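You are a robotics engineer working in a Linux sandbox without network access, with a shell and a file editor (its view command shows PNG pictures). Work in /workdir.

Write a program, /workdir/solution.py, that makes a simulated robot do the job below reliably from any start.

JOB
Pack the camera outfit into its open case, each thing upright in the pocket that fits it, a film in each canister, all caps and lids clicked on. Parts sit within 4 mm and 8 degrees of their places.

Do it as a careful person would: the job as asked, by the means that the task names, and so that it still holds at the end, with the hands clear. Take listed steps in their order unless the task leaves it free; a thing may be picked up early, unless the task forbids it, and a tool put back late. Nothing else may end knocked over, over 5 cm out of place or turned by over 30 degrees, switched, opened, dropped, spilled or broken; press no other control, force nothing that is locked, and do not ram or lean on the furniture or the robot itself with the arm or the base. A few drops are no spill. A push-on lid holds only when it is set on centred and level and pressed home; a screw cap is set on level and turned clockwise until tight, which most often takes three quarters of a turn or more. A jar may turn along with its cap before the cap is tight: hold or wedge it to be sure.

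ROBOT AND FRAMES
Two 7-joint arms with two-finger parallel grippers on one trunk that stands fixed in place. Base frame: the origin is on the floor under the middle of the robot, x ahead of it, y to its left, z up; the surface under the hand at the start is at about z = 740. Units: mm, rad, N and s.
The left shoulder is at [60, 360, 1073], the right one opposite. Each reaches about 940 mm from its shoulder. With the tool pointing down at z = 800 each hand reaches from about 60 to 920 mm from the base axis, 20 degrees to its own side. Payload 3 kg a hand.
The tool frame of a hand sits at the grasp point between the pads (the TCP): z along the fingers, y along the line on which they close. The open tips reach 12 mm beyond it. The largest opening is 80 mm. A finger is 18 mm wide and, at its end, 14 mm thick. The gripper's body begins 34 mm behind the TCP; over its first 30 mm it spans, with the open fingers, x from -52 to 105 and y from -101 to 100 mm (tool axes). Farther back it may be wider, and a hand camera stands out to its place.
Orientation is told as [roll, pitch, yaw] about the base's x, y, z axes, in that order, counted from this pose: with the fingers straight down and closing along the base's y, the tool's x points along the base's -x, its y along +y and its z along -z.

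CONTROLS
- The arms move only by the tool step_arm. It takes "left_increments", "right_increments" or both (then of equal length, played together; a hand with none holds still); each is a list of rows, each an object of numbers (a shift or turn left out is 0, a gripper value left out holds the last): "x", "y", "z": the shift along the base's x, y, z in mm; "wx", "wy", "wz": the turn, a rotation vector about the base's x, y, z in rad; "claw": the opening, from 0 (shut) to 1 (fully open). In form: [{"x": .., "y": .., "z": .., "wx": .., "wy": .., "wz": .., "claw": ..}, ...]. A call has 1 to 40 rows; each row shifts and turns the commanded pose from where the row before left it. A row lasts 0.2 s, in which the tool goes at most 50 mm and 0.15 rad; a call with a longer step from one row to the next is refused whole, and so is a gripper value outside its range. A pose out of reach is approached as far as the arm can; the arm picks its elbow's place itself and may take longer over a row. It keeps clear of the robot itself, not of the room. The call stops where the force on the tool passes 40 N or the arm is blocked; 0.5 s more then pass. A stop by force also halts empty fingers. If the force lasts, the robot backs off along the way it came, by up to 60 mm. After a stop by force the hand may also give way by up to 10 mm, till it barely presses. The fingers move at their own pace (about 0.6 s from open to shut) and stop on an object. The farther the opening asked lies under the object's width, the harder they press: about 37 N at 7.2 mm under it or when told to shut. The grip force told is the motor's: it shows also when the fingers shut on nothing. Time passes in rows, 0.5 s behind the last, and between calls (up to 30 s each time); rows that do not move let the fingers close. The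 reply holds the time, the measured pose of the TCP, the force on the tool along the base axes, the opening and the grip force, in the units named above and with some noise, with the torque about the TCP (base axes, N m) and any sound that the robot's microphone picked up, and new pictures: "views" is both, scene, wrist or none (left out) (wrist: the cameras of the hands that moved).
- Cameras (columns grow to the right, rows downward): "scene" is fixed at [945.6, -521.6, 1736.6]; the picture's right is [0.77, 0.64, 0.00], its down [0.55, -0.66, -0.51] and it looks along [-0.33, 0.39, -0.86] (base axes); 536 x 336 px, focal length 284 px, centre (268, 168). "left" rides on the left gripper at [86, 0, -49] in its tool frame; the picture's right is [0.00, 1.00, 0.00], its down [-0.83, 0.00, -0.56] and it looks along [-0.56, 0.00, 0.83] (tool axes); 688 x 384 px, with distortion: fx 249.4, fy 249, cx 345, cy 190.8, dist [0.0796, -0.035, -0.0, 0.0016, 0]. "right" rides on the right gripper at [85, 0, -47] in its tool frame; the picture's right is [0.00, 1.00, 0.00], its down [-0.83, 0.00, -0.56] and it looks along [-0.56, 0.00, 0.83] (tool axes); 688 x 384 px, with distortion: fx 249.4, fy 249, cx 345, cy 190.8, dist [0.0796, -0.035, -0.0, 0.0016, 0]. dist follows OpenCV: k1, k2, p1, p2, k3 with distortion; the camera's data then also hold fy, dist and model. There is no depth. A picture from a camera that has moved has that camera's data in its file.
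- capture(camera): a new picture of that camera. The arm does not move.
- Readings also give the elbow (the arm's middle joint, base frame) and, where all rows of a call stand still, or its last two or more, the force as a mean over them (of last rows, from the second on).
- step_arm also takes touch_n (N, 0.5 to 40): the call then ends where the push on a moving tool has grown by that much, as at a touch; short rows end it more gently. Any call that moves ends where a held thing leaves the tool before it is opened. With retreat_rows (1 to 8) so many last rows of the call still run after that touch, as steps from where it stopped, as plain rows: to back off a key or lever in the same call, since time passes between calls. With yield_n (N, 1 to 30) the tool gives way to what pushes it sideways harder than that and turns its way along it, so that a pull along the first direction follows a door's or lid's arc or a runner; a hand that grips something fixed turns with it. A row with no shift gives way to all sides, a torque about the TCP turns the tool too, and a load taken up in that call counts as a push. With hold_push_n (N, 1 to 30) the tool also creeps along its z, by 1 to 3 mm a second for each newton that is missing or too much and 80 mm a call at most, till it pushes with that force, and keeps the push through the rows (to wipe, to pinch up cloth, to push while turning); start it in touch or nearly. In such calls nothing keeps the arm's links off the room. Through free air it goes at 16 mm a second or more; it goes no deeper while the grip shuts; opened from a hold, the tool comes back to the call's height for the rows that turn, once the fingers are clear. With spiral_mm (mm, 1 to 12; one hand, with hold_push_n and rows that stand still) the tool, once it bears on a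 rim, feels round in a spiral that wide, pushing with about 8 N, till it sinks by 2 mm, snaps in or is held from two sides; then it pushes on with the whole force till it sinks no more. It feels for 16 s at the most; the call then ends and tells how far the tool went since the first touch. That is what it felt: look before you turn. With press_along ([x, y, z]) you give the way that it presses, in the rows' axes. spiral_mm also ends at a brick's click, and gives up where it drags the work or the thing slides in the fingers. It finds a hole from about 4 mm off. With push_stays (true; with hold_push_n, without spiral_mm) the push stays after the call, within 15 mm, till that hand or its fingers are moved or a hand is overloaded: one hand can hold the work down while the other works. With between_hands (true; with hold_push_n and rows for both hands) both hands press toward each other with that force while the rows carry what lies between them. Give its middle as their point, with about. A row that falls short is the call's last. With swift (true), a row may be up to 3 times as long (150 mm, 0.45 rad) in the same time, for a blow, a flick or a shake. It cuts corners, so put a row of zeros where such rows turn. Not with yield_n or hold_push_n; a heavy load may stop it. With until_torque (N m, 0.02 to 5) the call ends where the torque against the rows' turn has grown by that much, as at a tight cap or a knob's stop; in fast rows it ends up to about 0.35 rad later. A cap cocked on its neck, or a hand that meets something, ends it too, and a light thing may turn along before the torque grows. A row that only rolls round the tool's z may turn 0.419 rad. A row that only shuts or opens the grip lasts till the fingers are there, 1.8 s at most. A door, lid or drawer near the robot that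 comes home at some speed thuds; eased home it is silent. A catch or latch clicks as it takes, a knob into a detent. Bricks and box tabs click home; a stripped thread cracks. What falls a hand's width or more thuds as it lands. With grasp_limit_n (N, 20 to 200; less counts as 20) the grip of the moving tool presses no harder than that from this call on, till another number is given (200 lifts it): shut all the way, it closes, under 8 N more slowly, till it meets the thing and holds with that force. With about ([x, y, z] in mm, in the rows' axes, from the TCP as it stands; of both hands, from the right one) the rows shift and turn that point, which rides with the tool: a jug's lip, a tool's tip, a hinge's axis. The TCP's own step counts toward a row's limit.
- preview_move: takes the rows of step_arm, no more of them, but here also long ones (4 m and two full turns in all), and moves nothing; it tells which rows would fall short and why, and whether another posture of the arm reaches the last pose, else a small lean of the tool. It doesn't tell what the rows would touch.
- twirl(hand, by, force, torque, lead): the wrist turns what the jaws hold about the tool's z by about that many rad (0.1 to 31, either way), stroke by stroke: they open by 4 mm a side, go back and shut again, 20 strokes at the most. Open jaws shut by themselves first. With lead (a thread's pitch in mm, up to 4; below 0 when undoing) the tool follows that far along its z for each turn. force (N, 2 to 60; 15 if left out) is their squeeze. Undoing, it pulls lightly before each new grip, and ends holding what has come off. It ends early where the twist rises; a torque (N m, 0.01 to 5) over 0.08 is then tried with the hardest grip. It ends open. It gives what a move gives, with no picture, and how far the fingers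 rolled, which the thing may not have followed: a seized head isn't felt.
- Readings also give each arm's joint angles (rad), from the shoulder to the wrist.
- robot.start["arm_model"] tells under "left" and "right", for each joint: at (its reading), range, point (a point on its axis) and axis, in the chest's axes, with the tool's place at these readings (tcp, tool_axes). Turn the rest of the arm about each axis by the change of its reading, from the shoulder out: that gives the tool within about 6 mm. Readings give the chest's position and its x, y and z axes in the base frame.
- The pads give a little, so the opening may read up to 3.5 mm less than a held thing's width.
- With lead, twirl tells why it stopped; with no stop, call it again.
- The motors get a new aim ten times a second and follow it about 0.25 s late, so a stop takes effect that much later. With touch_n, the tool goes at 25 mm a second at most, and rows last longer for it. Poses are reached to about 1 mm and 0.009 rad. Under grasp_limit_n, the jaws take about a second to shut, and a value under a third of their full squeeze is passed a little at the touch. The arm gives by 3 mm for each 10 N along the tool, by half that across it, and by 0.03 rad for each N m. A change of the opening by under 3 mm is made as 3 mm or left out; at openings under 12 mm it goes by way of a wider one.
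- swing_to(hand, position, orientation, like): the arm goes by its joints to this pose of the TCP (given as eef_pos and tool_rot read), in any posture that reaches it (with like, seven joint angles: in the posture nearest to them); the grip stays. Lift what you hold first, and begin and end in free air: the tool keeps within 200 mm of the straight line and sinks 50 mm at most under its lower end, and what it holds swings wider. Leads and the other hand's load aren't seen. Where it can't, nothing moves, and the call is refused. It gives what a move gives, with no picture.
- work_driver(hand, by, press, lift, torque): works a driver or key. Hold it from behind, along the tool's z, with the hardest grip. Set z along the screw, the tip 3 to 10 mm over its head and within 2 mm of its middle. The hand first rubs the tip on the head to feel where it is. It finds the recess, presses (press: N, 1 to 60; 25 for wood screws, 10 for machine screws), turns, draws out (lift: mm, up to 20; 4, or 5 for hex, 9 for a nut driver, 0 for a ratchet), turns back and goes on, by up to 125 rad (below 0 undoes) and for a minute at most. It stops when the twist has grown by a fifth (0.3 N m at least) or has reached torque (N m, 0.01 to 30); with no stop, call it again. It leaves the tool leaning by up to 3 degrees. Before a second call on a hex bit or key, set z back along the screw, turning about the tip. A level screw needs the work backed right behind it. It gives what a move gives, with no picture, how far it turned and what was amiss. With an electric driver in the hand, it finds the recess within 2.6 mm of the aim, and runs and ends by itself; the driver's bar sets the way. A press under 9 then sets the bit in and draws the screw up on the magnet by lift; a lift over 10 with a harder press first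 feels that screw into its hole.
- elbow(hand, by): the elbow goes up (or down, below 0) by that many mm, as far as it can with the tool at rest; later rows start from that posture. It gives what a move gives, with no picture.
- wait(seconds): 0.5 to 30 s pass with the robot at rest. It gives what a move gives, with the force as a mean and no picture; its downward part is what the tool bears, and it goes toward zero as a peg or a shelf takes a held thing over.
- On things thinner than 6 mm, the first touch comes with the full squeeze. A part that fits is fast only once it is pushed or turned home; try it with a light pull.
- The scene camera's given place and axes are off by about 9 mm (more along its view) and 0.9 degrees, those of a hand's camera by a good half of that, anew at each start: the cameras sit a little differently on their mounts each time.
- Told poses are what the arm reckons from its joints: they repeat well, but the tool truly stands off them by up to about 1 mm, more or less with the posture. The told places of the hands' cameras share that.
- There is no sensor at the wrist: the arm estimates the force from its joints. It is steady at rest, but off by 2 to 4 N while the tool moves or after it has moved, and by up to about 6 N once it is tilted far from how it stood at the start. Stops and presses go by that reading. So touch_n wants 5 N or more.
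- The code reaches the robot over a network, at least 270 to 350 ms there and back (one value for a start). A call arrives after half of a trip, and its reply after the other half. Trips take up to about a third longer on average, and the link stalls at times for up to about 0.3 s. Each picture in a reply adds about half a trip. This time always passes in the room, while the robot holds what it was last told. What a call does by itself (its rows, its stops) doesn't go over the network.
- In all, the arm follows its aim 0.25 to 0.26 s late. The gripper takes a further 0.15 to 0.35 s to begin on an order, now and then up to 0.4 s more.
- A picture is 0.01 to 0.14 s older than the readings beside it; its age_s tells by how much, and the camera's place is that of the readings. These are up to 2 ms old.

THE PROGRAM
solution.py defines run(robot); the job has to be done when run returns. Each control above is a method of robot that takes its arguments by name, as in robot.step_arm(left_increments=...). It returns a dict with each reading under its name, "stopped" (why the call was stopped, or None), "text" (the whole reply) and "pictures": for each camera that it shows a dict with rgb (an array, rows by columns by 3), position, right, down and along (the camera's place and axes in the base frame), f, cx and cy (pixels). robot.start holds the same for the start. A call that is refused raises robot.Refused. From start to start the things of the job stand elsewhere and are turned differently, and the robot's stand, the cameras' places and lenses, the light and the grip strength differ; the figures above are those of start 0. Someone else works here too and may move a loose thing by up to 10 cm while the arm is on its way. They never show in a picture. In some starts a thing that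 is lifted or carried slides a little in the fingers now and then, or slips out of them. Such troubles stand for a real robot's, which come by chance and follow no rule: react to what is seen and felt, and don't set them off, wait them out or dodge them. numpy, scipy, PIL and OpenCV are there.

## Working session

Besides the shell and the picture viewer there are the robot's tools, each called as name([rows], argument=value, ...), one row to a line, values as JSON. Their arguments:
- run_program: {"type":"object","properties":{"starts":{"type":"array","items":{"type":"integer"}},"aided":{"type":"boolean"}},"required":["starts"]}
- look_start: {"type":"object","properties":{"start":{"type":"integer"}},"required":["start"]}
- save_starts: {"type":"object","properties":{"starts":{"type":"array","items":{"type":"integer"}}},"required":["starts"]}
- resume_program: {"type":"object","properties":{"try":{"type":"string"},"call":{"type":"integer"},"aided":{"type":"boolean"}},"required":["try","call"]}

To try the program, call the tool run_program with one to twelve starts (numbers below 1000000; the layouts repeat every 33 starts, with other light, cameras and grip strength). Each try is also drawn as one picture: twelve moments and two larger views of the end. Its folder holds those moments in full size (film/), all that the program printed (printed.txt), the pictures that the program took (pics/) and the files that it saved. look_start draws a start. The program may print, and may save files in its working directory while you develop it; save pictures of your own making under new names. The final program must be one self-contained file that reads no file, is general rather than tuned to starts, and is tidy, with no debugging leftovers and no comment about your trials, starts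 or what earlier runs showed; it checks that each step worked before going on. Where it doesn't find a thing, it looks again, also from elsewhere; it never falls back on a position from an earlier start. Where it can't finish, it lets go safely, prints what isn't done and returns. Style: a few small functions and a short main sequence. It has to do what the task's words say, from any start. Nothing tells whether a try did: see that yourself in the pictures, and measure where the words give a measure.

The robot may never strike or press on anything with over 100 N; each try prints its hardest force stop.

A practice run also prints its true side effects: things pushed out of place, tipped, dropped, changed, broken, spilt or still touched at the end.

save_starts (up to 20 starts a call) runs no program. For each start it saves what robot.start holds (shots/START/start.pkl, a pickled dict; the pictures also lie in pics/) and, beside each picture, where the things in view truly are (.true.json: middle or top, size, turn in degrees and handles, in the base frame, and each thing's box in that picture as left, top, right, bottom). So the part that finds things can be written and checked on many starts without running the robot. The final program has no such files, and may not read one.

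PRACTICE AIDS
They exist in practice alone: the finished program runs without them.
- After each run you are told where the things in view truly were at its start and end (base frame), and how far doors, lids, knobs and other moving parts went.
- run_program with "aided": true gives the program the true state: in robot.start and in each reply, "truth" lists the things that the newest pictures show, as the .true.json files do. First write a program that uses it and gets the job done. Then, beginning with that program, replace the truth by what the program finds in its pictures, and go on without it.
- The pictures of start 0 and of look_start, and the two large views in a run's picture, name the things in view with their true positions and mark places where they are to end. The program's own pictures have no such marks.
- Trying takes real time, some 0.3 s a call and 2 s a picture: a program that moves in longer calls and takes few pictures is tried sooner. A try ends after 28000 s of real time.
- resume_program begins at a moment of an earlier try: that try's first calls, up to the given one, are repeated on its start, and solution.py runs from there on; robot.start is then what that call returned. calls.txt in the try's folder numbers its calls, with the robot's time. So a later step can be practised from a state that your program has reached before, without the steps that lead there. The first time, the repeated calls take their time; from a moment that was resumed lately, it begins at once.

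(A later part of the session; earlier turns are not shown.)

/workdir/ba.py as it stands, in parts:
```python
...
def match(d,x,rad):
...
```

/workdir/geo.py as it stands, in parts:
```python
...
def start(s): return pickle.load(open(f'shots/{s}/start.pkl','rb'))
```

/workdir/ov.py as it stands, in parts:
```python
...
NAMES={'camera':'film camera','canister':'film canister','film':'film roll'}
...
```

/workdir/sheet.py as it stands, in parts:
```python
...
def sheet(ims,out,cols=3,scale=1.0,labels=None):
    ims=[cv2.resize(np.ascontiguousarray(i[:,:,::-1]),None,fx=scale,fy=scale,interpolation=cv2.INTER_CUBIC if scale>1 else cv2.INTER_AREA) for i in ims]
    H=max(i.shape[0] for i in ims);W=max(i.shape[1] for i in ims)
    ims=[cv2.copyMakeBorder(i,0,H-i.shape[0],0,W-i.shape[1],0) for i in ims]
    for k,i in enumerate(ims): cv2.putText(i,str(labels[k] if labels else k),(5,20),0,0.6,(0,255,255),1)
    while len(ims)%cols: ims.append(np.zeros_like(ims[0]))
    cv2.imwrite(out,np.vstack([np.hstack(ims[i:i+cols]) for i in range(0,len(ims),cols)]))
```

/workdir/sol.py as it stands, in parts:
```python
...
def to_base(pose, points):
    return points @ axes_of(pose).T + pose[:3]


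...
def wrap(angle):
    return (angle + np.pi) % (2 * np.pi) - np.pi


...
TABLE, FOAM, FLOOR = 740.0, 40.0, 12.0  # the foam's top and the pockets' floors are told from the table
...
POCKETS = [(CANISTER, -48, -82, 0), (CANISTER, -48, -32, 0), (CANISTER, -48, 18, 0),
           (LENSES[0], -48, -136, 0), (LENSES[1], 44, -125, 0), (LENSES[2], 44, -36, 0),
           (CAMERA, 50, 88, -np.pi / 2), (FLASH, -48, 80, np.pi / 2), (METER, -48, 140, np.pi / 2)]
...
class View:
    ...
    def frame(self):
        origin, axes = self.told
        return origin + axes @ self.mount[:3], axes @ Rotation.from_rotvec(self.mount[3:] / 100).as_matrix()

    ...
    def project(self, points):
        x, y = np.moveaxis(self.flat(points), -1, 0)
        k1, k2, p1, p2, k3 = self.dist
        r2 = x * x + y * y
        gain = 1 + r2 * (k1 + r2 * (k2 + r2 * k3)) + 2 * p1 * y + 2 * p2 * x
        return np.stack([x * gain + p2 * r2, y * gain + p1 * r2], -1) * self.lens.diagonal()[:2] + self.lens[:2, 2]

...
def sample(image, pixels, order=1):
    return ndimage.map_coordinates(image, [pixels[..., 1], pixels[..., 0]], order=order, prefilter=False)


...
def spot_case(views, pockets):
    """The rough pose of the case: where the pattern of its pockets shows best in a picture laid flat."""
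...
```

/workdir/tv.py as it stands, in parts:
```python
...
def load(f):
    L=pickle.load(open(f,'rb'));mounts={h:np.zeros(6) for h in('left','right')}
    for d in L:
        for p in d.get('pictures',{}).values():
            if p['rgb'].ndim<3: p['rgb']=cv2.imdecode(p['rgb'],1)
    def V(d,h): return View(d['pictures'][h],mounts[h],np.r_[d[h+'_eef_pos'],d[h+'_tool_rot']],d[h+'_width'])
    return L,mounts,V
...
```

```bash
cd /workdir && cat src/h_handle.py src/i_job.py dev_head.py dev_run.py
```

```text
# ---------------------------------------------------------------- picking up and setting down


def sight(world, arm):
    return arm.look().mask(placed(CASE_BULK, world.case))


def pick_up(world, thing, grip, take):
    """Measures the thing from just above, grips and lifts it, and measures how it sits in the fingers."""
    arm = world.use(grip.side)
    arm.spread(take.opening, world.blocks())
    arm.travel(compose(take.pose, grip.hold) + UP, world.blocks())
    mark("hover", thing)  # DEV
    seen, share = measure([sight(world, arm)], thing, [7, 5, 3])
    say("seen", (seen.pose - thing.pose).round(3), round(share, 2))  # DEV
    world.loose.remove(thing)
    if share < 0.35 or length(seen.pose - thing.pose) > 14:
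        raise Setback(f"the {thing.kind.name} is not where it was")
    pose = take.pose + seen.pose - thing.pose
    goal = compose(pose, grip.hold)
    arm.reach(goal + UP)
    if not arm.lower(goal[2]):
        raise Setback(f"the hand met something on its way to the {thing.kind.name}")
    arm.jaws(0)
    if abs(arm.width + 1 - grip.width) > 3:
        raise Setback(f"the fingers missed the {thing.kind.name}")
    arm.kind, arm.hold, arm.gripped = thing.kind, grip.hold + pose_of(z=arm.pose[2] - goal[2]), arm.width
    arm.retreat()
    mark("lifted", thing)  # DEV
    held, share = measure([sight(world, arm)], Thing(thing.kind, compose(arm.pose, inverse(arm.hold))), [5, 3, 2])
    say("held", (compose(inverse(held.pose), arm.pose) - arm.hold).round(3), round(share, 2))  # DEV
    if share > 0.35:
        arm.hold[:2] = compose(inverse(held.pose), arm.pose)[:2]
    return arm


def let_go(arm, opening):
    arm.kind = None
    arm.jaws(opening)
    arm.retreat()


def set_down(world, arm, put):
    """Stands the held thing on the mat."""
    thing, goal = Thing(arm.kind, put.pose), compose(put.pose, arm.hold)
    arm.travel(goal + UP, world.blocks())
    arm.lower(goal[2] - 12)
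    if arm.pose[2] > goal[2] + 18:
        raise Setback(f"the {thing.kind.name} met something above the mat")
    let_go(arm, put.opening)
    mark("set", thing)  # DEV
    seen, share = measure([sight(world, arm)], thing, [7, 5, 3])
    say("stands", (seen.pose - thing.pose).round(3), round(share, 2))  # DEV
    if share < 0.35:
        raise Setback(f"the {thing.kind.name} does not stand where it was put")
    world.loose.append(thing)


def seat_views(world, arm, entry):
    """Pictures of the case from beside the seat and from right above it."""
    views = arm.tour(arm.nearby(entry, (45, 25, 10), arm.beads(), world.blocks()), world.blocks())
    arm.travel(entry, world.blocks())
    return views + [arm.look()]


def find_base(world, views, hidden):
    """The true place of the canister or lens that was packed last."""
    base = next(seat for seat in world.packed[::-1] if seat.kind is CANISTER or seat.kind in LENSES)
    others = placed(blocks_of(seat for seat in world.packed if any(seat.pose[:2] != base.pose[:2])), world.case)
    views = [view.mask(others + placed(hidden, view.tool)) for view in views]
    expected = compose(world.case, base.pose)
    pose, agree, visible = fit_edges(expected, [0, 1], top_outlines(views, base.kind), [6, 4, 2], doubt=3.0)
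    say("base", (pose - expected).round(2), agree, visible)  # DEV
    if agree < 0.4 * visible:
        raise Setback(f"the packed {base.kind.name} is not where it was")
    return pose - expected


def insert(world, arm, seat, put):
    """Lowers the held thing into its seat, feeling for it if need be, and presses a lid or cap till it clicks."""
    place, clicks = compose(inverse(world.case), put.pose), seat.kind in CAPS or seat.kind is LID
    mark("seat", seat)  # DEV
    views = seat_views(world, arm, compose(put.pose, arm.hold) + UP)
    if clicks or seat.kind is FILM:
        goal = compose(put.pose + find_base(world, views, arm.held), arm.hold)
    else:
        track_case(world, views, arm.held)
        goal = compose(compose(world.case, place), arm.hold)
    arm.clear, arm.clicked = goal + UP, False
    arm.move(goal + pose_of(z=14 if clicks else 37), pace=8)
    arm.settle(goal)
    say("settled", (arm.pose - goal).round(3))  # DEV
    arm.lower(goal[2] - 3)
    say("lowered", (arm.pose - goal).round(3))  # DEV
    if clicks:
        for spiral in (0, 3):
            if not arm.clicked:
                arm.press(30, spiral)
    elif arm.pose[2] > goal[2] + 3:
        arm.press(10, 5)
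    done = arm.clicked if clicks else arm.pose[2] < goal[2] + 3
    say("seated", done, (arm.pose - goal).round(3))  # DEV
    if not done:
        raise Setback(f"the {seat.kind.name} did not go home")
    let_go(arm, put.opening)
    mark("after", seat); arm.look()  # DEV
    world.todo.remove(seat)
    world.packed.append(seat)


# ---------------------------------------------------------------- making room

WALL = pose_of(0, 173.6, 56)  # where the left hand pinches the case's wall, with the jaws WALL_OPENING apart on the way there
WALL_OPENING = 20
LIGHTEN = pose_of(z=4)  # takes some of the case's weight
HIDDEN = 4.0


def gap_between(thing, blocks):
    balls = np.vstack([beads(block, 8) for block in thing.blocks()])
    return (distance(balls[:, :3], blocks) - balls[:, 3]).min()


def free_spots(world, thing, grip, wanted, reserved):
    """Yields, the nearest first, stances that leave the thing in the open, where a wanted grip can take it up again."""
    blocks, spots = world.blocks(thing), world.mat[np.linalg.norm(world.mat - thing.pose[:3], axis=1).argsort()]
    others = placed(CASE_BULK, world.case) + blocks_of(t for t in world.loose if t is not thing) + list(reserved)
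    spans = {side: np.hypot(spots[:, 0] - 60, spots[:, 1] - 360 * s) for side, s in SIDES.items()}
    spots = spots[(spans[grip.side] < 760 + 120 * abs(grip.hold[4])) & (np.min([spans[g.side] for g in wanted], 0) < 750)
                  & (spots[:, 0] > 330) & (distance(spots + [0, 0, 10], others) > min(thing.kind.size[:2]) / 2 + 42)]
    for spot, turn in itertools.product(spots[:120], [0] if is_round(thing.kind) else [0, 0.6, -0.6, 1.2, -1.2, 2, -2, 3]):
        aside = Thing(thing.kind, pose_of(*spot, yaw=thing.pose[5] + turn))
        if gap_between(aside, others) > 40 and (put := stance(grip, aside, blocks, (16,))) and put.gap == ROOMY:
            if any((take := stance(g, aside, blocks, (16,))) and take.gap == ROOMY for g in wanted):
                yield put


def move_aside(world, thing, wanted=(), reserved=(), patience=2):
    """Stands the thing on a free spot, and before it the neighbours that keep the hand from it."""
    wanted = wanted or list(grips(thing.kind, [0]))
    for grip, take in sorted(takes(thing, world.blocks(thing)), key=lambda way: -merit(*way))[:5]:
        for put in itertools.islice(free_spots(world, thing, grip, wanted, reserved), 5):
            if can_carry(thing, grip, take, put, world.blocks(thing)):
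                say("ASIDE", thing.kind.name, thing.pose[:2].round(), put.pose[:2].round(), grip.side, grip.hold[4], round(take.gap, 1))  # DEV
                return set_down(world, pick_up(world, thing, grip, take), put)
    crowds = [in_the_way(world, [(grip.side, compose(take.pose, grip.hold) + UP * [[0], [0.5], [1]], take.opening)], [], thing)
              for grip, take in takes(thing, world.fixed())]
    if not patience or not any(crowds):
        raise Setback(f"found no way to move the {thing.kind.name}")
    for other in min(filter(None, crowds), key=len):
        if other in world.loose:
            move_aside(world, other, (), [*reserved, *placed([drum(200, 0, 100)], thing.pose)], patience - 1)
    return move_aside(world, thing, wanted, reserved, patience - 1)


def in_the_way(world, hands, blocks, but=None):
    """The loose things that would be too near these blocks or the hands, each given as (side, poses, opening)."""
    def hit(thing):
        return (gap_between(thing, blocks) < min(12, gap_between(thing, placed(CASE_BULK, world.case)) - 0.5)
                or any(clearance(side, poses, hand_beads(side, opening), thing.blocks()).min() < 4 for side, poses, opening in hands))
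    return [thing for thing in world.loose if thing is not but and hit(thing)]


def wall_hold(side, case):
    return compose(case, WALL * [1, SIDES[side], 1, 1, 1, 1])


def trouble(thing, blocks):
    """How awkward the blocks make it to take the thing: 0 for not at all, up to 2, and HIDDEN where there is no way."""
    return next((1.2 * abs(grip.hold[4]) + (ROOMY - take.gap) / 4 for grip, take in takes(thing, blocks)), HIDDEN)


def sweep(world, legs):
    """What sliding the case along the legs takes: the hands' poses and the room that the case sweeps."""
    shifts = np.vstack([np.linspace(0, legs[0], 5), np.linspace(legs[0], sum(legs), 5)])
    hands = [(side, wall_hold(side, world.case) + np.vstack([shifts, UP, sum(legs) + UP]), WALL_OPENING) for side in SIDES]
    room = [block for shift in shifts for block in placed(CASE_BULK, world.case + shift)]
    return hands, room


def plan_slide(world, stuck):
    """The legs of the slide that frees most of these things with least clearing."""
    options = []
    for x, y in itertools.product((-60, -100, -140, -180), (0, 70, -70, 140, -140, 210, -210)):
        legs = [pose_of(x), pose_of(y=y)]
        hands, room = sweep(world, legs)
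        crowd = in_the_way(world, hands, room)
        if all(posture(side, poses)[0].all() for side, poses, _ in hands) and not set(crowd) & set(stuck):
            troubles = [trouble(thing, world.fixed(sum(legs))) for thing in stuck]
            if min(troubles) < HIDDEN:
                options.append((sum(troubles) + 0.7 * len(crowd) + (abs(y) - x / 2) / 250, legs))
    if not options:
        raise Setback("found no way to the things behind the lid")
    return min(options, key=lambda option: option[0])[1]


def slide(world, legs):
    """Pinches both side walls of the case and slides it along the legs."""
    arms = list(world.arms.values())
    for arm in sorted(arms, key=lambda arm: -arm.reply["time_s"]):
        arm.spread(WALL_OPENING, world.blocks())
        arm.travel(wall_hold(arm.side, world.case) + UP, world.blocks())
    mark("slide", None)  # DEV
    track_case(world, [arm.look() for arm in arms])
    for arm in arms:
        arm.reach(wall_hold(arm.side, world.case) + UP)
        if not arm.lower(arm.clear[2] - UP[2]):
            raise Setback("the fingers met something beside the case's wall")
        arm.jaws(0)
    for leg in [LIGHTEN, *(leg for leg in legs if length(leg) > 6), -LIGHTEN]:
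        count = int(length(leg) / 4) + 1
        for _ in range(calls := count // 40 + 1):
            before = arms[0].pose
            reply = world.robot.step_arm(**{f"{arm.side}_increments": arm.rows(arm.aim + leg / calls, count // calls) for arm in arms})
            moved = pose_of(*(np.subtract(reply["left_eef_pos"], before[:3]))[:2])
            world.case = world.case + moved
            for arm in arms:
                arm.note(reply)
                arm.clear = arm.clear + moved
            if reply["stopped"]:
                raise Setback("the case did not slide")
    for arm in arms:
        let_go(arm, WALL_OPENING)
    track_case(world, [arm.look() for arm in arms])


def make_room(world):
    """Slides the case off any things behind its lid, stands them in the open and slides it back; tells whether it had to."""
    x, y = (world.home - world.case)[:2]
    away = np.hypot(x, y) > 25
    stuck = [thing for thing in world.loose if trouble(thing, world.fixed(pose_of(x, y))) == HIDDEN]
    if not (away or stuck):
        return False
    legs = [pose_of(y=y), pose_of(x)] if away else plan_slide(world, stuck)
    say("SLIDE", [t.kind.name for t in stuck], sum(legs)[:2])  # DEV
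    hands, room = sweep(world, legs)
    freed = sorted((thing for thing in stuck if trouble(thing, world.fixed()) < HIDDEN), key=lambda thing: thing.pose[0])
    for thing in freed + in_the_way(world, hands, room):
        if thing in world.loose:
            move_aside(world, thing, (), room + placed([box((-130, 260), (-210, 210), (0, 100))], world.home))
    slide(world, legs)
    return True


# ---------------------------------------------------------------- the job


def fill(world, seat):
    """Packs a thing into the seat or, where no one grip serves at both ends, stands it where one does."""
    goal = Thing(seat.kind, compose(world.case, seat.pose))
    puts = [(grip, put) for grip in grips(seat.kind, UPRIGHT) if (put := stance(grip, goal, world.blocks()))]
    things = [thing for thing in world.loose if thing.kind is seat.kind]
    if not (puts and things):
        raise Setback(f"found no {'way to seat the ' * bool(things)}{seat.kind.name}")
    ways = [(thing, grip, take, put) for thing in things for grip, put in puts if (take := stance(grip, thing, world.blocks(), (16, 9)))]
    for thing, grip, take, put in sorted(ways, key=lambda way: -merit(*way[1:])):
        if can_carry(thing, grip, take, put, world.blocks(thing)):
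            say("PACK", thing.kind.name, thing.pose[:2].round(), grip.side, grip.hold[2:].round(2), round(take.gap, 1), round(put.gap, 1))  # DEV
            return insert(world, pick_up(world, thing, grip, take), seat, put)
    best = max(merit(grip, put) for grip, put in puts)
    thing = max(things, key=lambda thing: max((merit(*way) for way in takes(thing, world.blocks(thing))), default=-99))
    return move_aside(world, thing, [grip for grip, put in puts if merit(grip, put) > best - 1.5])


def free_hands(world):
    """Brings both hands clear and empty, whatever the step before has left them in."""
    for arm in world.arms.values():
        if not arm.kind and length(arm.pose - arm.clear) > 6:
            arm.jaws(min(arm.width + 9, 80))
        arm.retreat()
    for arm in world.arms.values():
        if arm.kind:
            thing, grip = Thing(arm.kind, compose(arm.pose, inverse(arm.hold))), Grip(arm.side, arm.hold, arm.width)
            spots = free_spots(world, thing, grip, list(grips(arm.kind, [0])), [])
            if not (put := next(spots, None)):
                raise Setback(f"found no spot for the {arm.kind.name}")
            set_down(world, arm, put)


def run(robot):
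    world = World(robot)
    find_case(world)
    take_stock(world, [view for side in SIDES for view in calibrate(world, side) + survey(world, side)], 0.3)
    world.home, setbacks = world.case, 0
    for _ in range(60):
        try:
            free_hands(world)
            search(world)
            if make_room(world):
                continue
            if not world.todo:
                break
            fill(world, world.todo[0])
        except Setback as setback:
            print("setback:", setback)
            say("SETBACK", setback)  # DEV
            setbacks += 1
            if setbacks > 6:
                break
    for arm in world.arms.values():
        arm.park(world.blocks())
    print("not packed:", [seat.kind.name for seat in world.todo])


# ================================================================ practice wrapper
import pickle, time, traceback
LOG = []
_out = open("trace.txt", "w")


def say(*a):
    print(*a, file=_out, flush=True)


class Spy:
    def __init__(self, robot):
        self.r, self.start, self.Refused, self.last, self.n = robot, robot.start, robot.Refused, robot.start, 0
        LOG.append(dict(robot.start, tag="start", hand="left"))
        self.tag, self.extra = "", {}

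    def __getattr__(self, name):
        def call(**k):
            if self.n > 1000: raise SystemError('too many calls')
            d = getattr(self.r, name)(**k); self.n += 1
            if name == "capture":
                LOG.append({**self.last, **d, "tag": self.tag, "hand": k["camera"], "n": self.n, "extra": self.extra}); say(self.n, "capture", k["camera"], "log", len(LOG) - 1, self.tag)
            elif "time_s" in d:
                self.last = d
                for h in ("left", "right"):
                    if h + "_increments" in k or k.get("hand") == h:
                        rows = k.get(h + "_increments", [{}]); opt = {a: b for a, b in k.items() if "incre" not in a}
                        extra = [l for l in d["text"].split("\n") if not l.startswith(("time_s", "left", "right", "chest", "stopped"))]
                        say(self.n, d["time_s"], h[0], len(rows), opt or "", "claw" if "claw" in rows[0] else "", d[h + "_eef_pos"], d[h + "_tool_rot"], "F", d[h + "_wrist_force"], "w", d[h + "_width"], "q", np.round(d[h + "_joint angles"], 2).tolist(), "elb", np.round(d[h + "_elbow"]).tolist(), (d["stopped"] or "")[:110], extra or "")
            return d
        return call


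def dump():
    for d in LOG:
        for p in d.get("pictures", {}).values():
            p["rgb"] = cv2.imencode(".jpg", p["rgb"], [cv2.IMWRITE_JPEG_QUALITY, 96, cv2.IMWRITE_JPEG_SAMPLING_FACTOR, cv2.IMWRITE_JPEG_SAMPLING_FACTOR_444])[1]
    pickle.dump(LOG, open("log.pkl", "wb"))
_run = run


def mark(tag, thing):
    SPY.tag = tag + ":" + (thing.kind.name if thing else "")
    w = WORLD[0]
    SPY.extra = dict(case=w.case.copy(), thing=thing and (thing.kind.name, thing.pose.copy()), mounts={s: a.mount.copy() for s, a in w.arms.items()},
                     holds={s: (a.kind.name, a.hold.copy()) for s, a in w.arms.items() if a.kind}, packed=len(w.packed),
                     loose=[(t.kind.name, t.pose.copy()) for t in w.loose])


WORLD = []
_init = World.__init__


def _new(self, robot):
    _init(self, robot); WORLD.append(self)


World.__init__ = _new


def run(robot):
    global SPY
    np.set_printoptions(suppress=True, linewidth=200)
    SPY = Spy(robot); t = time.time()
    try:
        _run(SPY)
    except Exception:
        say(traceback.format_exc()); print(traceback.format_exc()[-400:])
    say("real", time.time() - t, "cpu", time.process_time())
    dump()
```

```bash
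cd /workdir && cat tc.py tv.py tr.py ov.py tj.py ts.py; ls runs runs/016_start35; free -m; ls shots | head -50
```

```text
from ov import *
out=[];lab=[]
for name,n in (('flash unit',10),('light meter',8),('film',3),('medium lens',3)):
    c=[]
    for r in ('016_start39','016_start43','016_start49','016_start36','016_start38','016_start46'):
        L,m,V=load('runs/%s/log.pkl'%r)
        T=[t for t in L[0]['truth'] if t['name']==NAMES.get(name,name)]
        if not T: continue
        t=T[0];P=np.array(t['centre'])
        for d in L[1:33]:
            v=V(d,d['hand']);o,ax=v.frame();p=v.project(P[None])[0];D=np.linalg.norm(o-P)
            if 50<p[0]<638 and 50<p[1]<300 and D<330 and (P-o)@ax[:,2]>0:
                az=wrap(np.arctan2(*(o-P)[1::-1])-np.radians(t['yaw']));el=np.arcsin((o-P)[2]/D);h=int(min(50,55*249/((P-o)@ax[:,2])))
                if el<1.0: c.append((az,D,cv2.resize(d['pictures'][d['hand']]['rgb'][int(p[1])-h:int(p[1])+h,int(p[0])-h:int(p[0])+h],(170,170),interpolation=cv2.INTER_CUBIC)))
    for a in np.linspace(-np.pi,np.pi,n,endpoint=False):
        b=min(c,key=lambda x:abs(wrap(x[0]-a))+x[1]/600);out.append(np.clip(b[2]*1.4,0,255).astype(np.uint8));lab.append('%.1f'%b[0])
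sheet(out,'view/a.png',8,1.0,lab)
import pickle,sys,time,glob
import sol
from sol import *
from sheet import sheet
np.set_printoptions(suppress=True,precision=2,linewidth=170)
def load(f):
    L=pickle.load(open(f,'rb'));mounts={h:np.zeros(6) for h in('left','right')}
    for d in L:
        for p in d.get('pictures',{}).values():
            if p['rgb'].ndim<3: p['rgb']=cv2.imdecode(p['rgb'],1)
    def V(d,h): return View(d['pictures'][h],mounts[h],np.r_[d[h+'_eef_pos'],d[h+'_tool_rot']],d[h+'_width'])
    return L,mounts,V
if __name__=='__main__':
  for f in sys.argv[1:]:
    L,mounts,V=load(f+'/log.pkl');t=time.time()
    sv=[V(L[0],h) for h in mounts]+[View(L[0]['pictures']['scene'],np.zeros(6))]
    print(f,[spot_case([v],POCKETS) for v in sv],time.time()-t)
    for h in mounts:
        vs=[V(d,h) for d in L if d['tag']=='case' and d['hand']==h]
        print(spot_case(vs[:1],POCKETS))
import re,sys
f=sys.argv[1];L=open('runs/%s/trace.txt'%f).read().split('\n')
def show(l,n=210):
    l=re.sub(r' elb \[[^\]]*\]','',l)
    if 'q' not in sys.argv: l=re.sub(r' q \[[^\]]*\]','',l)
    l=l.replace("{'touch_n': 7}",'T').replace(", 'press_along': [0, 0, -1]",'').replace('the force on the tool changed by as much as was asked','touch').replace('; the commanded pose','')
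    print(l[:n+(200 if 'spiral' in l else 0)])
mode=sys.argv[2]
if mode=='s':   # lines before setbacks
    k=int(sys.argv[3]);m=int(sys.argv[4]) if len(sys.argv)>4 and sys.argv[4].isdigit() else 3
    for i in [i for i,l in enumerate(L) if l.startswith('SETBACK')][:m]:
        for l in L[max(i-k,0):i+1]: show(l)
        print()
elif mode=='g':
    for l in L:
        if re.search(sys.argv[3],l): show(l)
else:
    a,b=int(sys.argv[2]),int(sys.argv[3]);on=False
    for l in L:
        m=re.match(r'(\d+) ',l)
        if m: on=a<=int(m[1])<=b
        if on: show(l)
from tv import *
KINDS={k.name:k for k in [CAMERA,METER,FLASH,CANISTER,FILM,LID,*LENSES,*CAPS]}
NAMES={'camera':'film camera','canister':'film canister','film':'film roll'}
def view(d,m,V):
    for h in m: m[h][:]=d['extra']['mounts'][h]
    return V(d,d['hand'])
def true_of(d,name,near=None):
    T=[t for t in d.get('truth',[]) if t['name']==NAMES.get(name,name)]
    if not T: return None
    t=min(T,key=lambda t:np.linalg.norm(np.array(t['centre'])-d[d['hand']+'_eef_pos']))
    p=pose_of(*t['centre'][:2],t['centre'][2]-t['size'][2]/2,yaw=np.radians(t['yaw']))
    if name=='camera': p[:3]=to_base(p,np.array([0,6.,0]))
    return p,t.get('tilt')
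def draw(d,v,things,scale=1,gain=1.3,pockets=None):
    im=np.clip(d['pictures'][d['hand']]['rgb']*float(gain),0,255).astype(np.uint8);im=cv2.resize(im,None,fx=scale,fy=scale,interpolation=cv2.INTER_CUBIC)
    for t,c in things:
        for q in v.project(to_base(t.pose,silhouette(v,t.kind,t.pose)[0])): cv2.circle(im,tuple(((q+.5)*scale).astype(int)),1,c,-1)
    if pockets is not None:
        for p in POCKETS:
            for q in v.project(to_base(pockets,along(pocket_rim(*p),4.)[0])): cv2.circle(im,tuple(((q+.5)*scale).astype(int)),1,(0,255,255),-1)
    return im
if __name__=='__main__':
    out=[];lab=[]
    for a in sys.argv[1:]:
        f,ids=a.split(':');L,m,V=load('runs/%s/log.pkl'%f)
        for i in map(int,ids.split(',')):
            d=L[i];v=view(d,m,V);e=d['extra'];th=[]
            if d['hand'] in e['holds']: n,h=e['holds'][d['hand']];th=[(Thing(KINDS[n],compose(v.tool,inverse(h))),(255,0,0))]
            elif e['thing'] and e['thing'][1][2]>700: n=e['thing'][0];th=[(Thing(KINDS[n],e['thing'][1]),(255,0,0))]
            if th: print(f,i,d['tag'],'believed',th[0][0].pose,'true',true_of(d,n))
            out.append(draw(d,v,th,pockets=e['case']));lab.append('%s %d %s'%(f[4:],i,d['tag']))
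    sheet(out,'view/a.png',3 if len(out)>4 else 2,1.0 if len(out)<=4 else .85,lab)
import sol,sys,time,traceback
from tp import *
OUT=[]
sol.say=lambda *a:OUT.append(' '.join(map(str,a)));sol.mark=lambda *a:None
class R:
    def __init__(s):
        s.start={'stopped':None,'time_s':0}
        for h,y in(('left',520),('right',-520)): s.start.update({h+'_width':80,h+'_eef_pos':[340,y,1060],h+'_tool_rot':[0,0,0]})
def travel(self,goal,blocks):
    path=route(self.side,self.aim,goal,self.beads(),blocks)
    if path is None: raise Setback('no route %s %s %s'%(self.side,self.aim.round(2),goal.round(2)))
    self.aim=self.pose=goal.copy()
Arm.travel=travel;Arm.jaws=lambda s,o:setattr(s,'width',o)
def pick_up(w,t,g,take):
    a=w.use(g.side);a.spread(take.opening,w.blocks());a.travel(compose(take.pose,g.hold)+UP,w.blocks());w.loose.remove(t);a.kind,a.hold,a.width=t.kind,g.hold,g.width;return a
def set_down(w,a,put):
    a.travel(compose(put.pose,a.hold)+UP,w.blocks());w.loose.append(Thing(a.kind,put.pose));a.kind=None;a.width=put.opening
def insert(w,a,seat,put):
    entry=compose(put.pose,a.hold)+UP;asides=np.array([entry+pose_of(x,0,z) for z in (45,25,10) for x in (0,-45)])
    for p in asides[clearance(a.side,asides,a.beads(),w.blocks())>8][:1]: a.travel(p,w.blocks())
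    a.travel(entry,w.blocks());a.kind=None;a.width=put.opening;w.todo.remove(seat);w.packed.append(seat)
def slide(w,legs):
    for a in w.arms.values(): a.spread(20,w.blocks());a.travel(wall_hold(a.side,w.case)+UP,w.blocks());a.aim=a.pose=a.aim+sum(legs)
    w.case=w.case+sum(legs)
sol.pick_up,sol.set_down,sol.insert,sol.slide=pick_up,set_down,insert,slide
def world(s,seed=0):
    w=World(R());w.case,w.loose=layout(s);w.home=w.case;rng=np.random.default_rng(s+100*seed)
    w.mat=np.array([(x,y,740.) for x in range(230,1060,24) for y in range(-520,521,24)])
    for k in w.missing():
        while 1:
            p=pose_of(rng.uniform(400,900),w.case[1]-rng.uniform(100,550),740)
            if np.hypot(p[0]-60,p[1]+360)<860 and distance(p[None,:3]+[0,0,5],placed(CASE_BULK,w.case)+blocks_of(w.loose))[0]>62: break
        w.loose.append(Thing(k,p))
    return w
if __name__=='__main__':
  for s in map(int,sys.argv[2:]) if sys.argv[2:] else range(33):
    w=world(s);OUT.clear();t=time.time();err=''
    try:
        n=0
        while w.todo and n<40: make_room(w) or fill(w,w.todo[0]);n+=1
    except Setback as e: err='FAIL %s'%e
    print(s,'%.0fs'%(time.time()-t),'aside',sum('ASIDE' in o for o in OUT),[o[6:] for o in OUT if 'SLIDE' in o],[o[5:] for o in OUT if 'PACK camera' in o],sum('ASIDE camera' in o for o in OUT),'left',len(w.todo),err,flush=True)
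    if sys.argv[1]=='v': print('\n'.join(OUT))
from ov import *
import re,glob
for f in sorted(sum([glob.glob('runs/%s*/log.pkl'%a) for a in sys.argv[1:]],[])):
    L=pickle.load(open(f,'rb'));n=0;ev=[]
    for i,d in enumerate(L):
        e=d.get('extra',{})
        if not d['tag'].startswith(('lifted','seat')) or d['hand'] not in e['holds'] or d[d['hand']+'_width']<15: continue
        nme,h=e['holds'][d['hand']];tool=np.r_[d[d['hand']+'_eef_pos'],d[d['hand']+'_tool_rot']];bel=compose(tool,inverse(h));t=true_of(d,nme)
        if t is None: continue
        err=(t[0][:3]-bel[:3])@axes_of(tool*[0,0,0,0,0,1])
        if np.linalg.norm(err)>45: continue
        n+=1
        if np.linalg.norm(err)>3 or (t[1] or 0)>3: ev.append('%d %s %s tilt %s'%(i,d['tag'],err.round(0),t[1]))
    print(f[5:-8],n,ev)
runs:
002_start1
004_start0
005_start0
006_start0
007_start0
008_start0
009_start0
010_start1
010_start15
010_start20
010_start7
011_start32
011_start33
012_start21
013_start8
014_start0
014_start12
014_start18
014_start19
014_start23
014_start4
015_start23
016_start35
016_start36
016_start38
016_start39
016_start42
016_start43
016_start44
016_start46
016_start47
016_start49
016_start50
016_start55

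runs/016_start35:
calls.txt
film
film.png
log.pkl
pics
printed.txt
solution.py
trace.txt
               total        used        free      shared  buff/cache   available
Mem:            3984         353        3459          13         398        3631
Swap:              0           0           0
0
1
10
11
12
13
14
15
16
17
18
19
2
20
21
22
23
24
25
26
27
28
29
3
30
31
32
4
5
6
7
8
9
```

```bash
cd /workdir && python -c "
from ov import *
L,m,V=load('runs/016_start39/log.pkl')
for t in L[0]['truth']: print(t)
print(len(L),[ (d['tag'],len(d.get('truth',[]))) for d in L[:40]])
"; cat sheet.py; cat tp.py | head -40
```

```text
{'name': 'film camera', 'centre': [441.0, 196.0, 783.0], 'size': [128.0, 46.0, 86.0], 'yaw': -73.0, 'tilt': 0, 'foot_top_z': [740.0, 826.0]}
{'name': 'light meter', 'centre': [680.0, 454.0, 776.0], 'size': [22.0, 52.0, 72.0], 'yaw': 103.0, 'tilt': 0, 'foot_top_z': [740.0, 812.0]}
{'name': 'flash unit', 'centre': [644.0, 390.0, 781.0], 'size': [32.0, 40.0, 82.0], 'yaw': 60.0, 'tilt': 0, 'foot_top_z': [740.0, 822.0]}
{'name': 'short lens', 'centre': [436.0, 334.0, 762.0], 'size': [45.0, 45.0, 44.0], 'yaw': 165.0, 'tilt': 0, 'foot_top_z': [740.0, 784.0]}
{'name': 'medium lens', 'centre': [596.0, 288.0, 770.0], 'size': [52.0, 52.0, 60.0], 'yaw': -44.0, 'tilt': 0, 'foot_top_z': [740.0, 800.0]}
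{'name': 'long lens', 'centre': [929.0, 367.0, 784.0], 'size': [58.0, 58.0, 88.0], 'yaw': 3.0, 'tilt': 0, 'foot_top_z': [740.0, 828.0]}
{'name': 'film canister', 'centre': [773.0, -425.0, 766.0], 'size': [33.0, 33.0, 53.0], 'yaw': -126.0, 'tilt': 0, 'foot_top_z': [740.0, 793.0]}
{'name': 'film roll', 'centre': [872.0, -192.0, 763.0], 'size': [24.0, 24.0, 47.0], 'yaw': 179.0, 'tilt': 0, 'foot_top_z': [740.0, 787.0]}
{'name': 'film canister', 'centre': [732.0, -259.0, 766.0], 'size': [33.0, 33.0, 53.0], 'yaw': -97.0, 'tilt': 0, 'foot_top_z': [740.0, 793.0]}
{'name': 'film roll', 'centre': [837.0, -135.0, 763.0], 'size': [24.0, 24.0, 47.0], 'yaw': 125.0, 'tilt': 0, 'foot_top_z': [740.0, 787.0]}
{'name': 'film canister', 'centre': [844.0, -246.0, 766.0], 'size': [33.0, 33.0, 53.0], 'yaw': 12.0, 'tilt': 0, 'foot_top_z': [740.0, 793.0]}
{'name': 'film roll', 'centre': [740.0, -192.0, 763.0], 'size': [24.0, 24.0, 47.0], 'yaw': -154.0, 'tilt': 0, 'foot_top_z': [740.0, 787.0]}
{'name': 'small lens cap', 'centre': [537.0, -471.0, 746.0], 'size': [45.0, 45.0, 12.0], 'yaw': 19.0, 'tilt': 0, 'foot_top_z': [740.0, 752.0]}
{'name': 'medium lens cap', 'centre': [397.0, 21.0, 746.0], 'size': [52.0, 52.0, 12.0], 'yaw': 67.0, 'tilt': 0, 'foot_top_z': [740.0, 752.0]}
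{'name': 'large lens cap', 'centre': [492.0, -295.0, 746.0], 'size': [58.0, 58.0, 12.0], 'yaw': -89.0, 'tilt': 0, 'foot_top_z': [740.0, 752.0]}
{'name': 'canister lid', 'centre': [662.0, -259.0, 745.0], 'size': [39.0, 39.0, 10.0], 'yaw': 149.0, 'tilt': 0, 'foot_top_z': [740.0, 750.0]}
149 [('start', 16), ('', 16), ('', 16), ('', 16), ('', 16), ('', 16), ('', 16), ('', 16), ('', 16), ('', 16), ('', 16), ('', 16), ('', 16), ('', 16), ('', 16), ('', 16), ('', 16), ('', 16), ('', 16), ('', 16), ('', 16), ('', 16), ('', 16), ('', 16), ('', 16), ('', 16), ('', 16), ('', 16), ('', 16), ('', 16), ('', 16), ('', 16), ('', 16), ('hover:medium lens', 16), ('lifted:medium lens', 16), ('set:medium lens', 16), ('hover:camera', 16), ('lifted:camera', 16), ('set:camera', 16), ('slide:', 16)]
import sys,pickle,numpy as np,cv2
def sheet(ims,out,cols=3,scale=1.0,labels=None):
    ims=[cv2.resize(np.ascontiguousarray(i[:,:,::-1]),None,fx=scale,fy=scale,interpolation=cv2.INTER_CUBIC if scale>1 else cv2.INTER_AREA) for i in ims]
    H=max(i.shape[0] for i in ims);W=max(i.shape[1] for i in ims)
    ims=[cv2.copyMakeBorder(i,0,H-i.shape[0],0,W-i.shape[1],0) for i in ims]
    for k,i in enumerate(ims): cv2.putText(i,str(labels[k] if labels else k),(5,20),0,0.6,(0,255,255),1)
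    while len(ims)%cols: ims.append(np.zeros_like(ims[0]))
    cv2.imwrite(out,np.vstack([np.hstack(ims[i:i+cols]) for i in range(0,len(ims),cols)]))
from sol import *
import geo,pickle,time,sys
np.set_printoptions(suppress=True,precision=2,linewidth=170)
NAMES={'film camera':'camera','film canister':'canister','film roll':'film'}
KINDS=[CAMERA,METER,FLASH,CANISTER,FILM,LID,*LENSES,*CAPS]
CASES=pickle.load(open('cases.pkl','rb'))
def layout(s):
    out=[]
    for t in geo.truth(s):
        n=NAMES.get(t['name'],t['name']);k=[k for k in KINDS if k.name==n]
        if not k: continue
        k=k[0];c=t['centre'];p=pose_of(c[0],c[1],740,yaw=np.radians(t['yaw']))
        if k is CAMERA: p[:3]=to_base(p,np.array([0,6.,0]))
        if not any(o.kind is k and np.linalg.norm(o.pose[:2]-p[:2])<3 for o in out): out.append(Thing(k,p))
    cx,cy,_=CASES[s];cx={1:706,32:757}.get(s,656);cy=min((-115,-15,35,85,135),key=lambda v:abs(v-cy))
    return pose_of(cx,cy,740),out
if __name__=='__main__':
  T=[box((100,1200),(-800,800),(700,735))]
  for s in map(int,sys.argv[1:]) if sys.argv[1:] else range(33):
    case,things=layout(s);t0=time.time();res=[]
    for t in things:
        ok=None
        for name,B in (('',placed(CASE_PARTS,case)+T+blocks_of(things)),('N',placed(CASE_PARTS,case)+T+t.blocks())):
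          for g in grips(t.kind,(0,.15,-.15,.3,-.3,.45,.6,.7,.8)):
            st=stance(g,t,B,(16,9) if is_round(t.kind) else (16,9,32),(0,) if is_round(t.kind) else (0,.25,-.25,.5,-.5))
            if st.gap>TIGHT: ok=(g,st);break
          if ok: break
        if not ok: res.append('BLOCKED %s %s'%(t.kind.name,(t.pose-case)[:2].round()))
        elif name or ok[0].tilt>.35: res.append('%s%s:%.2f'%(name,t.kind.name,ok[0].tilt))
    print(s,len(things),'%.0fs'%(time.time()-t0),res,flush=True)
```

```bash
cd /workdir && cat > tc.py <<'E'
from ov import *
names=(('flash unit',8),('light meter',8),('film',4),('medium lens',4),('canister',4),('canister lid',2),('large lens cap',2))
C={n:[] for n,_ in names}
for r in ('016_start39','016_start43','016_start49','016_start36','016_start42','016_start50'):
    L,m,V=load('runs/%s/log.pkl'%r)
    for d in L[1:]:
        if d.get('extra'): 
            for h in m: m[h][:]=d['extra']['mounts'][h]
        v=V(d,d['hand']);o,ax=v.frame()
        for name,n in names:
          for t in [t for t in d['truth'] if t['name']==NAMES.get(name,name) and t['foot_top_z'][0]<742]:
            P=np.array(t['centre']);p=v.project(P[None])[0];D=np.linalg.norm(o-P);z=(P-o)@ax[:,2]
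            if z<=0: continue
            h=int(max(t['size'])*.7*249/z)
            if h<p[0]<688-h and h<p[1]<384-h and D<400:
                az=wrap(np.arctan2(*(o-P)[1::-1])-np.radians(t['yaw']));el=np.arcsin((o-P)[2]/D)
                C[name].append((az,D,el,cv2.resize(d['pictures'][d['hand']]['rgb'][int(p[1])-h:int(p[1])+h,int(p[0])-h:int(p[0])+h],(170,170),interpolation=cv2.INTER_CUBIC)))
out=[];lab=[]
for name,n in names:
    for a in np.linspace(-np.pi,np.pi,n,endpoint=False):
        b=min(C[name],key=lambda x:abs(wrap(x[0]-a))+x[1]/400+x[2]*1.5);out.append(np.clip(b[3]*1.4,0,255).astype(np.uint8));lab.append('%.1f %.1f'%(b[0],b[2]))
sheet(out,'view/a.png',8,1.0,lab)
E
python tc.py
```

```text
(no output)
```

View /workdir/view/a.png

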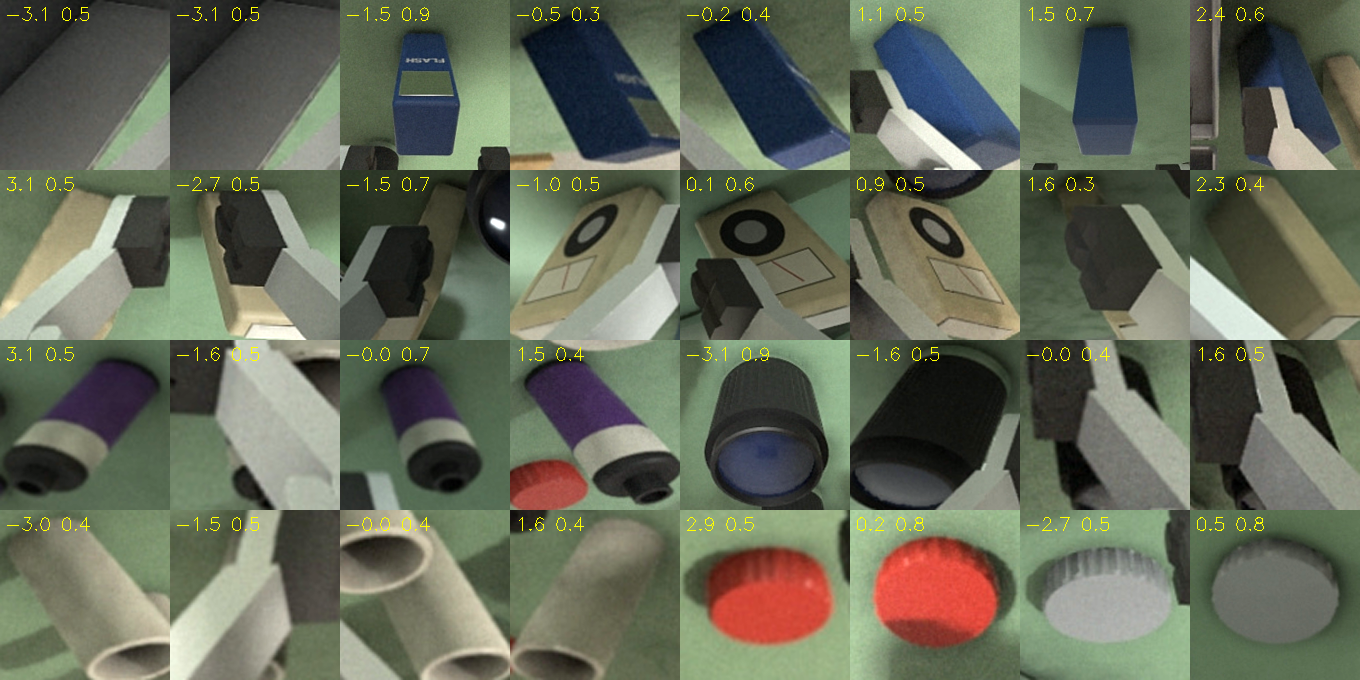

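```bash
cd /workdir && cat > tw.py <<'E'
from ov import *
for f in sorted(glob.glob('runs/016*/log.pkl')+glob.glob('runs/014*/log.pkl')):
    L,m,V=load(f);row=[]
    for h in m:
        ds=[d for d in L[1:33] if d['hand']==h]
        v=V(ds[0],h);case=spot_case([v],POCKETS)[1]
        pts=to_base(case,np.array([(0,y,FOAM) for y in range(-140,141,10)],float))
        c=np.median([[sample(np.float32(ds[0]['pictures'][h]['rgb'][...,k]),v.project(pts)) for k in range(3)]],axis=(0,2))
        im=ds[8]['pictures'][h]['rgb'].reshape(-1,3)[::7].astype(float);t=c[1]/c
        def sh(im): return np.percentile((im[:,1]-im[:,::2].max(1))/(im[:,1]+15),[60,92])
        row.append('%s %s raw %s bal %s'%(c.round(),t.round(2),sh(im).round(2),sh(im*t).round(2)))
    print(f[9:16],*row)
E
python tw.py; for r in runs/01[46]*; do grep -H -B4 "seated False" $r/trace.txt | grep -E "lowered|seated" | sed 's/runs.//;s/.trace.txt//' ; done; grep -h "seated True" runs/016*/trace.txt | awk '{print $0}' | python -c "
import sys,re,numpy as np
z=[float(re.findall(r'-?\d+\.\d*',l)[2]) for l in sys.stdin];print(np.percentile(z,[0,5,25,50,75,95,100]))"
```

```text
start12 [103. 102. 101.] [0.99 1.   1.01] raw [0.12 0.15] bal [0.12 0.15] [88. 83. 80.] [0.94 1.   1.04] raw [0.09 0.12] bal [0.13 0.16]
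start18 [86. 88. 88.] [1.02 1.   0.99] raw [0.13 0.16] bal [0.12 0.15] [ 95.  99. 102.] [1.04 1.   0.97] raw [0.14 0.17] bal [0.11 0.14]
start19 [77. 74. 66.] [0.96 1.   1.12] raw [0.1  0.12] bal [0.13 0.15] [84. 85. 81.] [1.01 1.   1.05] raw [0.14 0.16] bal [0.13 0.16]
start23 [93. 96. 91.] [1.03 1.   1.05] raw [0.14 0.18] bal [0.11 0.15] [75. 80. 79.] [1.07 1.   1.01] raw [0.16 0.19] bal [0.12 0.16]
start4/ [111. 111. 103.] [1.   1.   1.08] raw [0.11 0.15] bal [0.11 0.15] [101. 109. 107.] [1.08 1.   1.03] raw [0.17 0.2 ] bal [0.12 0.15]
start35 [110. 110. 104.] [0.99 1.   1.05] raw [0.12 0.15] bal [0.13 0.15] [112.  99.  91.] [0.89 1.   1.09] raw [0.03 0.05] bal [0.12 0.14]
start36 [75. 80. 79.] [1.07 1.   1.01] raw [0.14 0.18] bal [0.1  0.14] [84. 90. 89.] [1.07 1.   1.01] raw [0.16 0.19] bal [0.11 0.14]
start38 [89. 87. 85.] [0.97 1.   1.02] raw [0.11 0.13] bal [0.13 0.15] [88. 85. 82.] [0.96 1.   1.04] raw [0.11 0.13] bal [0.14 0.15]
start39 [97. 94. 93.] [0.97 1.   1.01] raw [0.1  0.14] bal [0.12 0.16] [88. 87. 86.] [0.99 1.   1.01] raw [0.12 0.14] bal [0.12 0.15]
start42 [101. 101.  98.] [1.   1.   1.03] raw [0.13 0.16] bal [0.13 0.16] [99. 98. 92.] [0.98 1.   1.06] raw [0.11 0.14] bal [0.13 0.15]
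start43 [109. 111. 109.] [1.02 1.   1.02] raw [0.14 0.17] bal [0.13 0.15] [93. 95. 95.] [1.02 1.   1.  ] raw [0.14 0.17] bal [0.12 0.15]
start44 [93. 94. 95.] [1.01 1.   0.99] raw [0.13 0.16] bal [0.12 0.16] [96. 96. 96.] [1. 1. 1.] raw [0.11 0.15] bal [0.11 0.15]
start46 [101.  97.  95.] [0.97 1.   1.03] raw [0.1  0.13] bal [0.13 0.16] [87. 88. 88.] [1.01 1.   1.  ] raw [0.12 0.15] bal [0.11 0.14]
start47 [75. 82. 87.] [1.09 1.   0.94] raw [0.12 0.15] bal [0.12 0.15] [88. 88. 88.] [1.01 1.   1.  ] raw [0.14 0.16] bal [0.14 0.15]
start49 [98. 95. 91.] [0.98 1.   1.05] raw [0.12 0.14] bal [0.14 0.16] [83. 83. 80.] [1.   1.   1.04] raw [0.13 0.16] bal [0.13 0.16]
start50 [ 97. 100. 100.] [1.03 1.   1.  ] raw [0.14 0.17] bal [0.12 0.15] [97. 98. 97.] [1.01 1.   1.01] raw [0.14 0.16] bal [0.13 0.15]
014_start0-lowered [0.841 0.29  6.154 0.005 0.    0.005]
014_start0:seated False [ 0.941  0.99  -5.346 -0.001 -0.003  0.009]
014_start12-lowered [ 0.614 -0.445  6.018  0.002 -0.003 -0.003]
014_start12:seated False [-0.286  4.755  3.118 -0.002  0.002 -0.013]
014_start12-lowered [ 0.391  0.379  6.218  0.    -0.004  0.001]
014_start12:seated False [-0.009  4.279  2.418 -0.004 -0.003 -0.013]
014_start12-lowered [ 0.275  0.505  6.018 -0.005 -0.004  0.002]
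014_start12:seated False [-1.125  4.905  2.418 -0.002  0.    -0.013]
014_start12-lowered [-0.276  0.88   6.118 -0.003  0.002 -0.003]
014_start12:seated False [ 1.224 -0.12   2.518 -0.009 -0.007  0.013]
014_start12-lowered [ 0.181 -0.558  6.018  0.002  0.    -0.003]
014_start12:seated False [-1.319  3.642  2.618 -0.005  0.002 -0.014]
014_start18-lowered [ 0.627  0.225 26.095  0.005  0.004  0.001]
014_start18:seated False [ 0.927  5.125  8.895  0.031  0.141 -0.008]
014_start19-lowered [ 0.876 -0.328 28.226  0.     0.     0.001]
014_start19:seated False [-0.224 -1.928 26.826  0.007 -0.003  0.032]
014_start4-lowered [ 1.187  1.238  4.403 -0.002 -0.002 -0.004]
014_start4:seated False [-0.113 -1.062 -0.797 -0.007 -0.047  0.033]
016_start36-lowered [ 0.893  0.028  8.363  0.    -0.002 -0.002]
016_start36:seated False [-1.607  0.028 -0.037  0.    -0.012  0.002]
[-12.015    -6.79325  -2.577    -0.7265   -0.093     0.4017    4.038  ]
```

```bash
cd /workdir && cat > tq1.py <<'E'
import re,glob,sys,numpy as np
for f in sorted(sum([glob.glob('runs/%s*/trace.txt'%a) for a in sys.argv[1:]],[])):
    st={};ctx=''
    for l in open(f):
        if l.startswith(('PACK','ASIDE','SLIDE')): ctx=l[:22].strip()
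        m=re.match(r'(\d+) \S+ ([lr]) .*?(\[[^\]]*\]) (\[[^\]]*\]) F .* w (\S+) q (\[[^\]]*\]) elb (\[[^\]]*\])',l)
        if not m: continue
        q=eval(m[6]);w=abs(q[0])>1.7
        if w!=st.get(m[2],False): print(f[5:16],m[1],m[2],'WOUND' if w else 'ok',ctx,np.round(eval(m[3])),np.round(eval(m[4]),1),q[:3],m[7],'elbow' if 'by' in l else '')
        st[m[2]]=w
E
python tq1.py 016 014; python -c "
import pickle
d=pickle.load(open('shots/0/start.pkl','rb'));print([j['range'] for j in d['arm_model']['left']['joints']] if 'joints' in d['arm_model']['left'] else d['arm_model']['left'])"
```

```text
014_start18 196 l WOUND PACK film [491. 162.] [494. 160. 823.] [ 0.  0. -1.] [-1.84, -0.42, 2.36] [165.0, 200.0, 1338.0] 
014_start18 341 l ok PACK small lens cap [ [ 374. -282.  794.] [ 0.  -0.  -1.6] [-1.54, -1.01, 2.51] [99.0, 56.0, 1184.0] 
014_start18 349 l WOUND PACK small lens cap [ [ 374. -280.  794.] [ 0.   0.  -1.6] [-1.74, -0.92, 2.78] [139.0, 72.0, 1205.0] elbow
016_start44 121 l WOUND ASIDE short lens [387. [387. 194. 780.] [ 0.  0. -1.] [-1.87, -0.33, 2.55] [153.0, 213.0, 1349.0] 
016_start44 123 l ok ASIDE short lens [387. [387. 194. 821.] [ 0.  0. -1.] [-1.56, -0.17, 2.16] [127.0, 259.0, 1376.0] 
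016_start44 125 l WOUND ASIDE short lens [387. [541. 419. 820.] [ 0.   0.  -0.4] [-2.28, -0.52, 2.25] [240.0, 247.0, 1321.0] 
016_start47 274 l WOUND ASIDE flash unit [943. [ 469.  148. 1026.] [0.  0.2 0. ] [1.9, 1.22, -1.86] [42.0, 61.0, 1203.0] 
016_start47 322 l ok ASIDE flash unit [943. [ 470.  150. 1025.] [0.  0.2 0. ] [1.67, -0.29, -1.18] [142.0, 413.0, 1385.0] 
{'at': [0.35605, -0.04381, 0.09006, 2.16648, 0.00524, 1.0184, 0.44122], 'range': [[-2.86234, 2.86234], [-1.72788, 1.72788], [-2.86234, 2.86234], [0.10472, 3.03687], [-2.86234, 2.86234], [-0.57596, 3.12414], [-3.64774, 2.07694]], 'point': [[60.0, 360.0, 0.0], [60.0, 360.0, 0.0], [47.0, 364.8, 315.7], [121.4, 329.3, 319.3], [455.6, 170.0, 188.1], [455.6, 170.0, 188.1], [535.1, 132.2, 81.2]], 'axis': [[0.0, 0.0, -1.0], [0.3485, 0.9373, 0.0], [0.0411, -0.0153, -0.999], [0.4314, 0.9022, 0.0039], [-0.769, 0.3654, 0.5245], [0.4289, 0.9034, -0.0005], [0.0, 0.0006, 1.0]], 'slides': [False, False, False, False, False, False, False], 'tcp': [535.1, 132.2, -18.8], 'tool_axes': [[-1.0, 0.002, 0.0], [0.002, 1.0, -0.0006], [0.0, -0.0006, -1.0]]}
```

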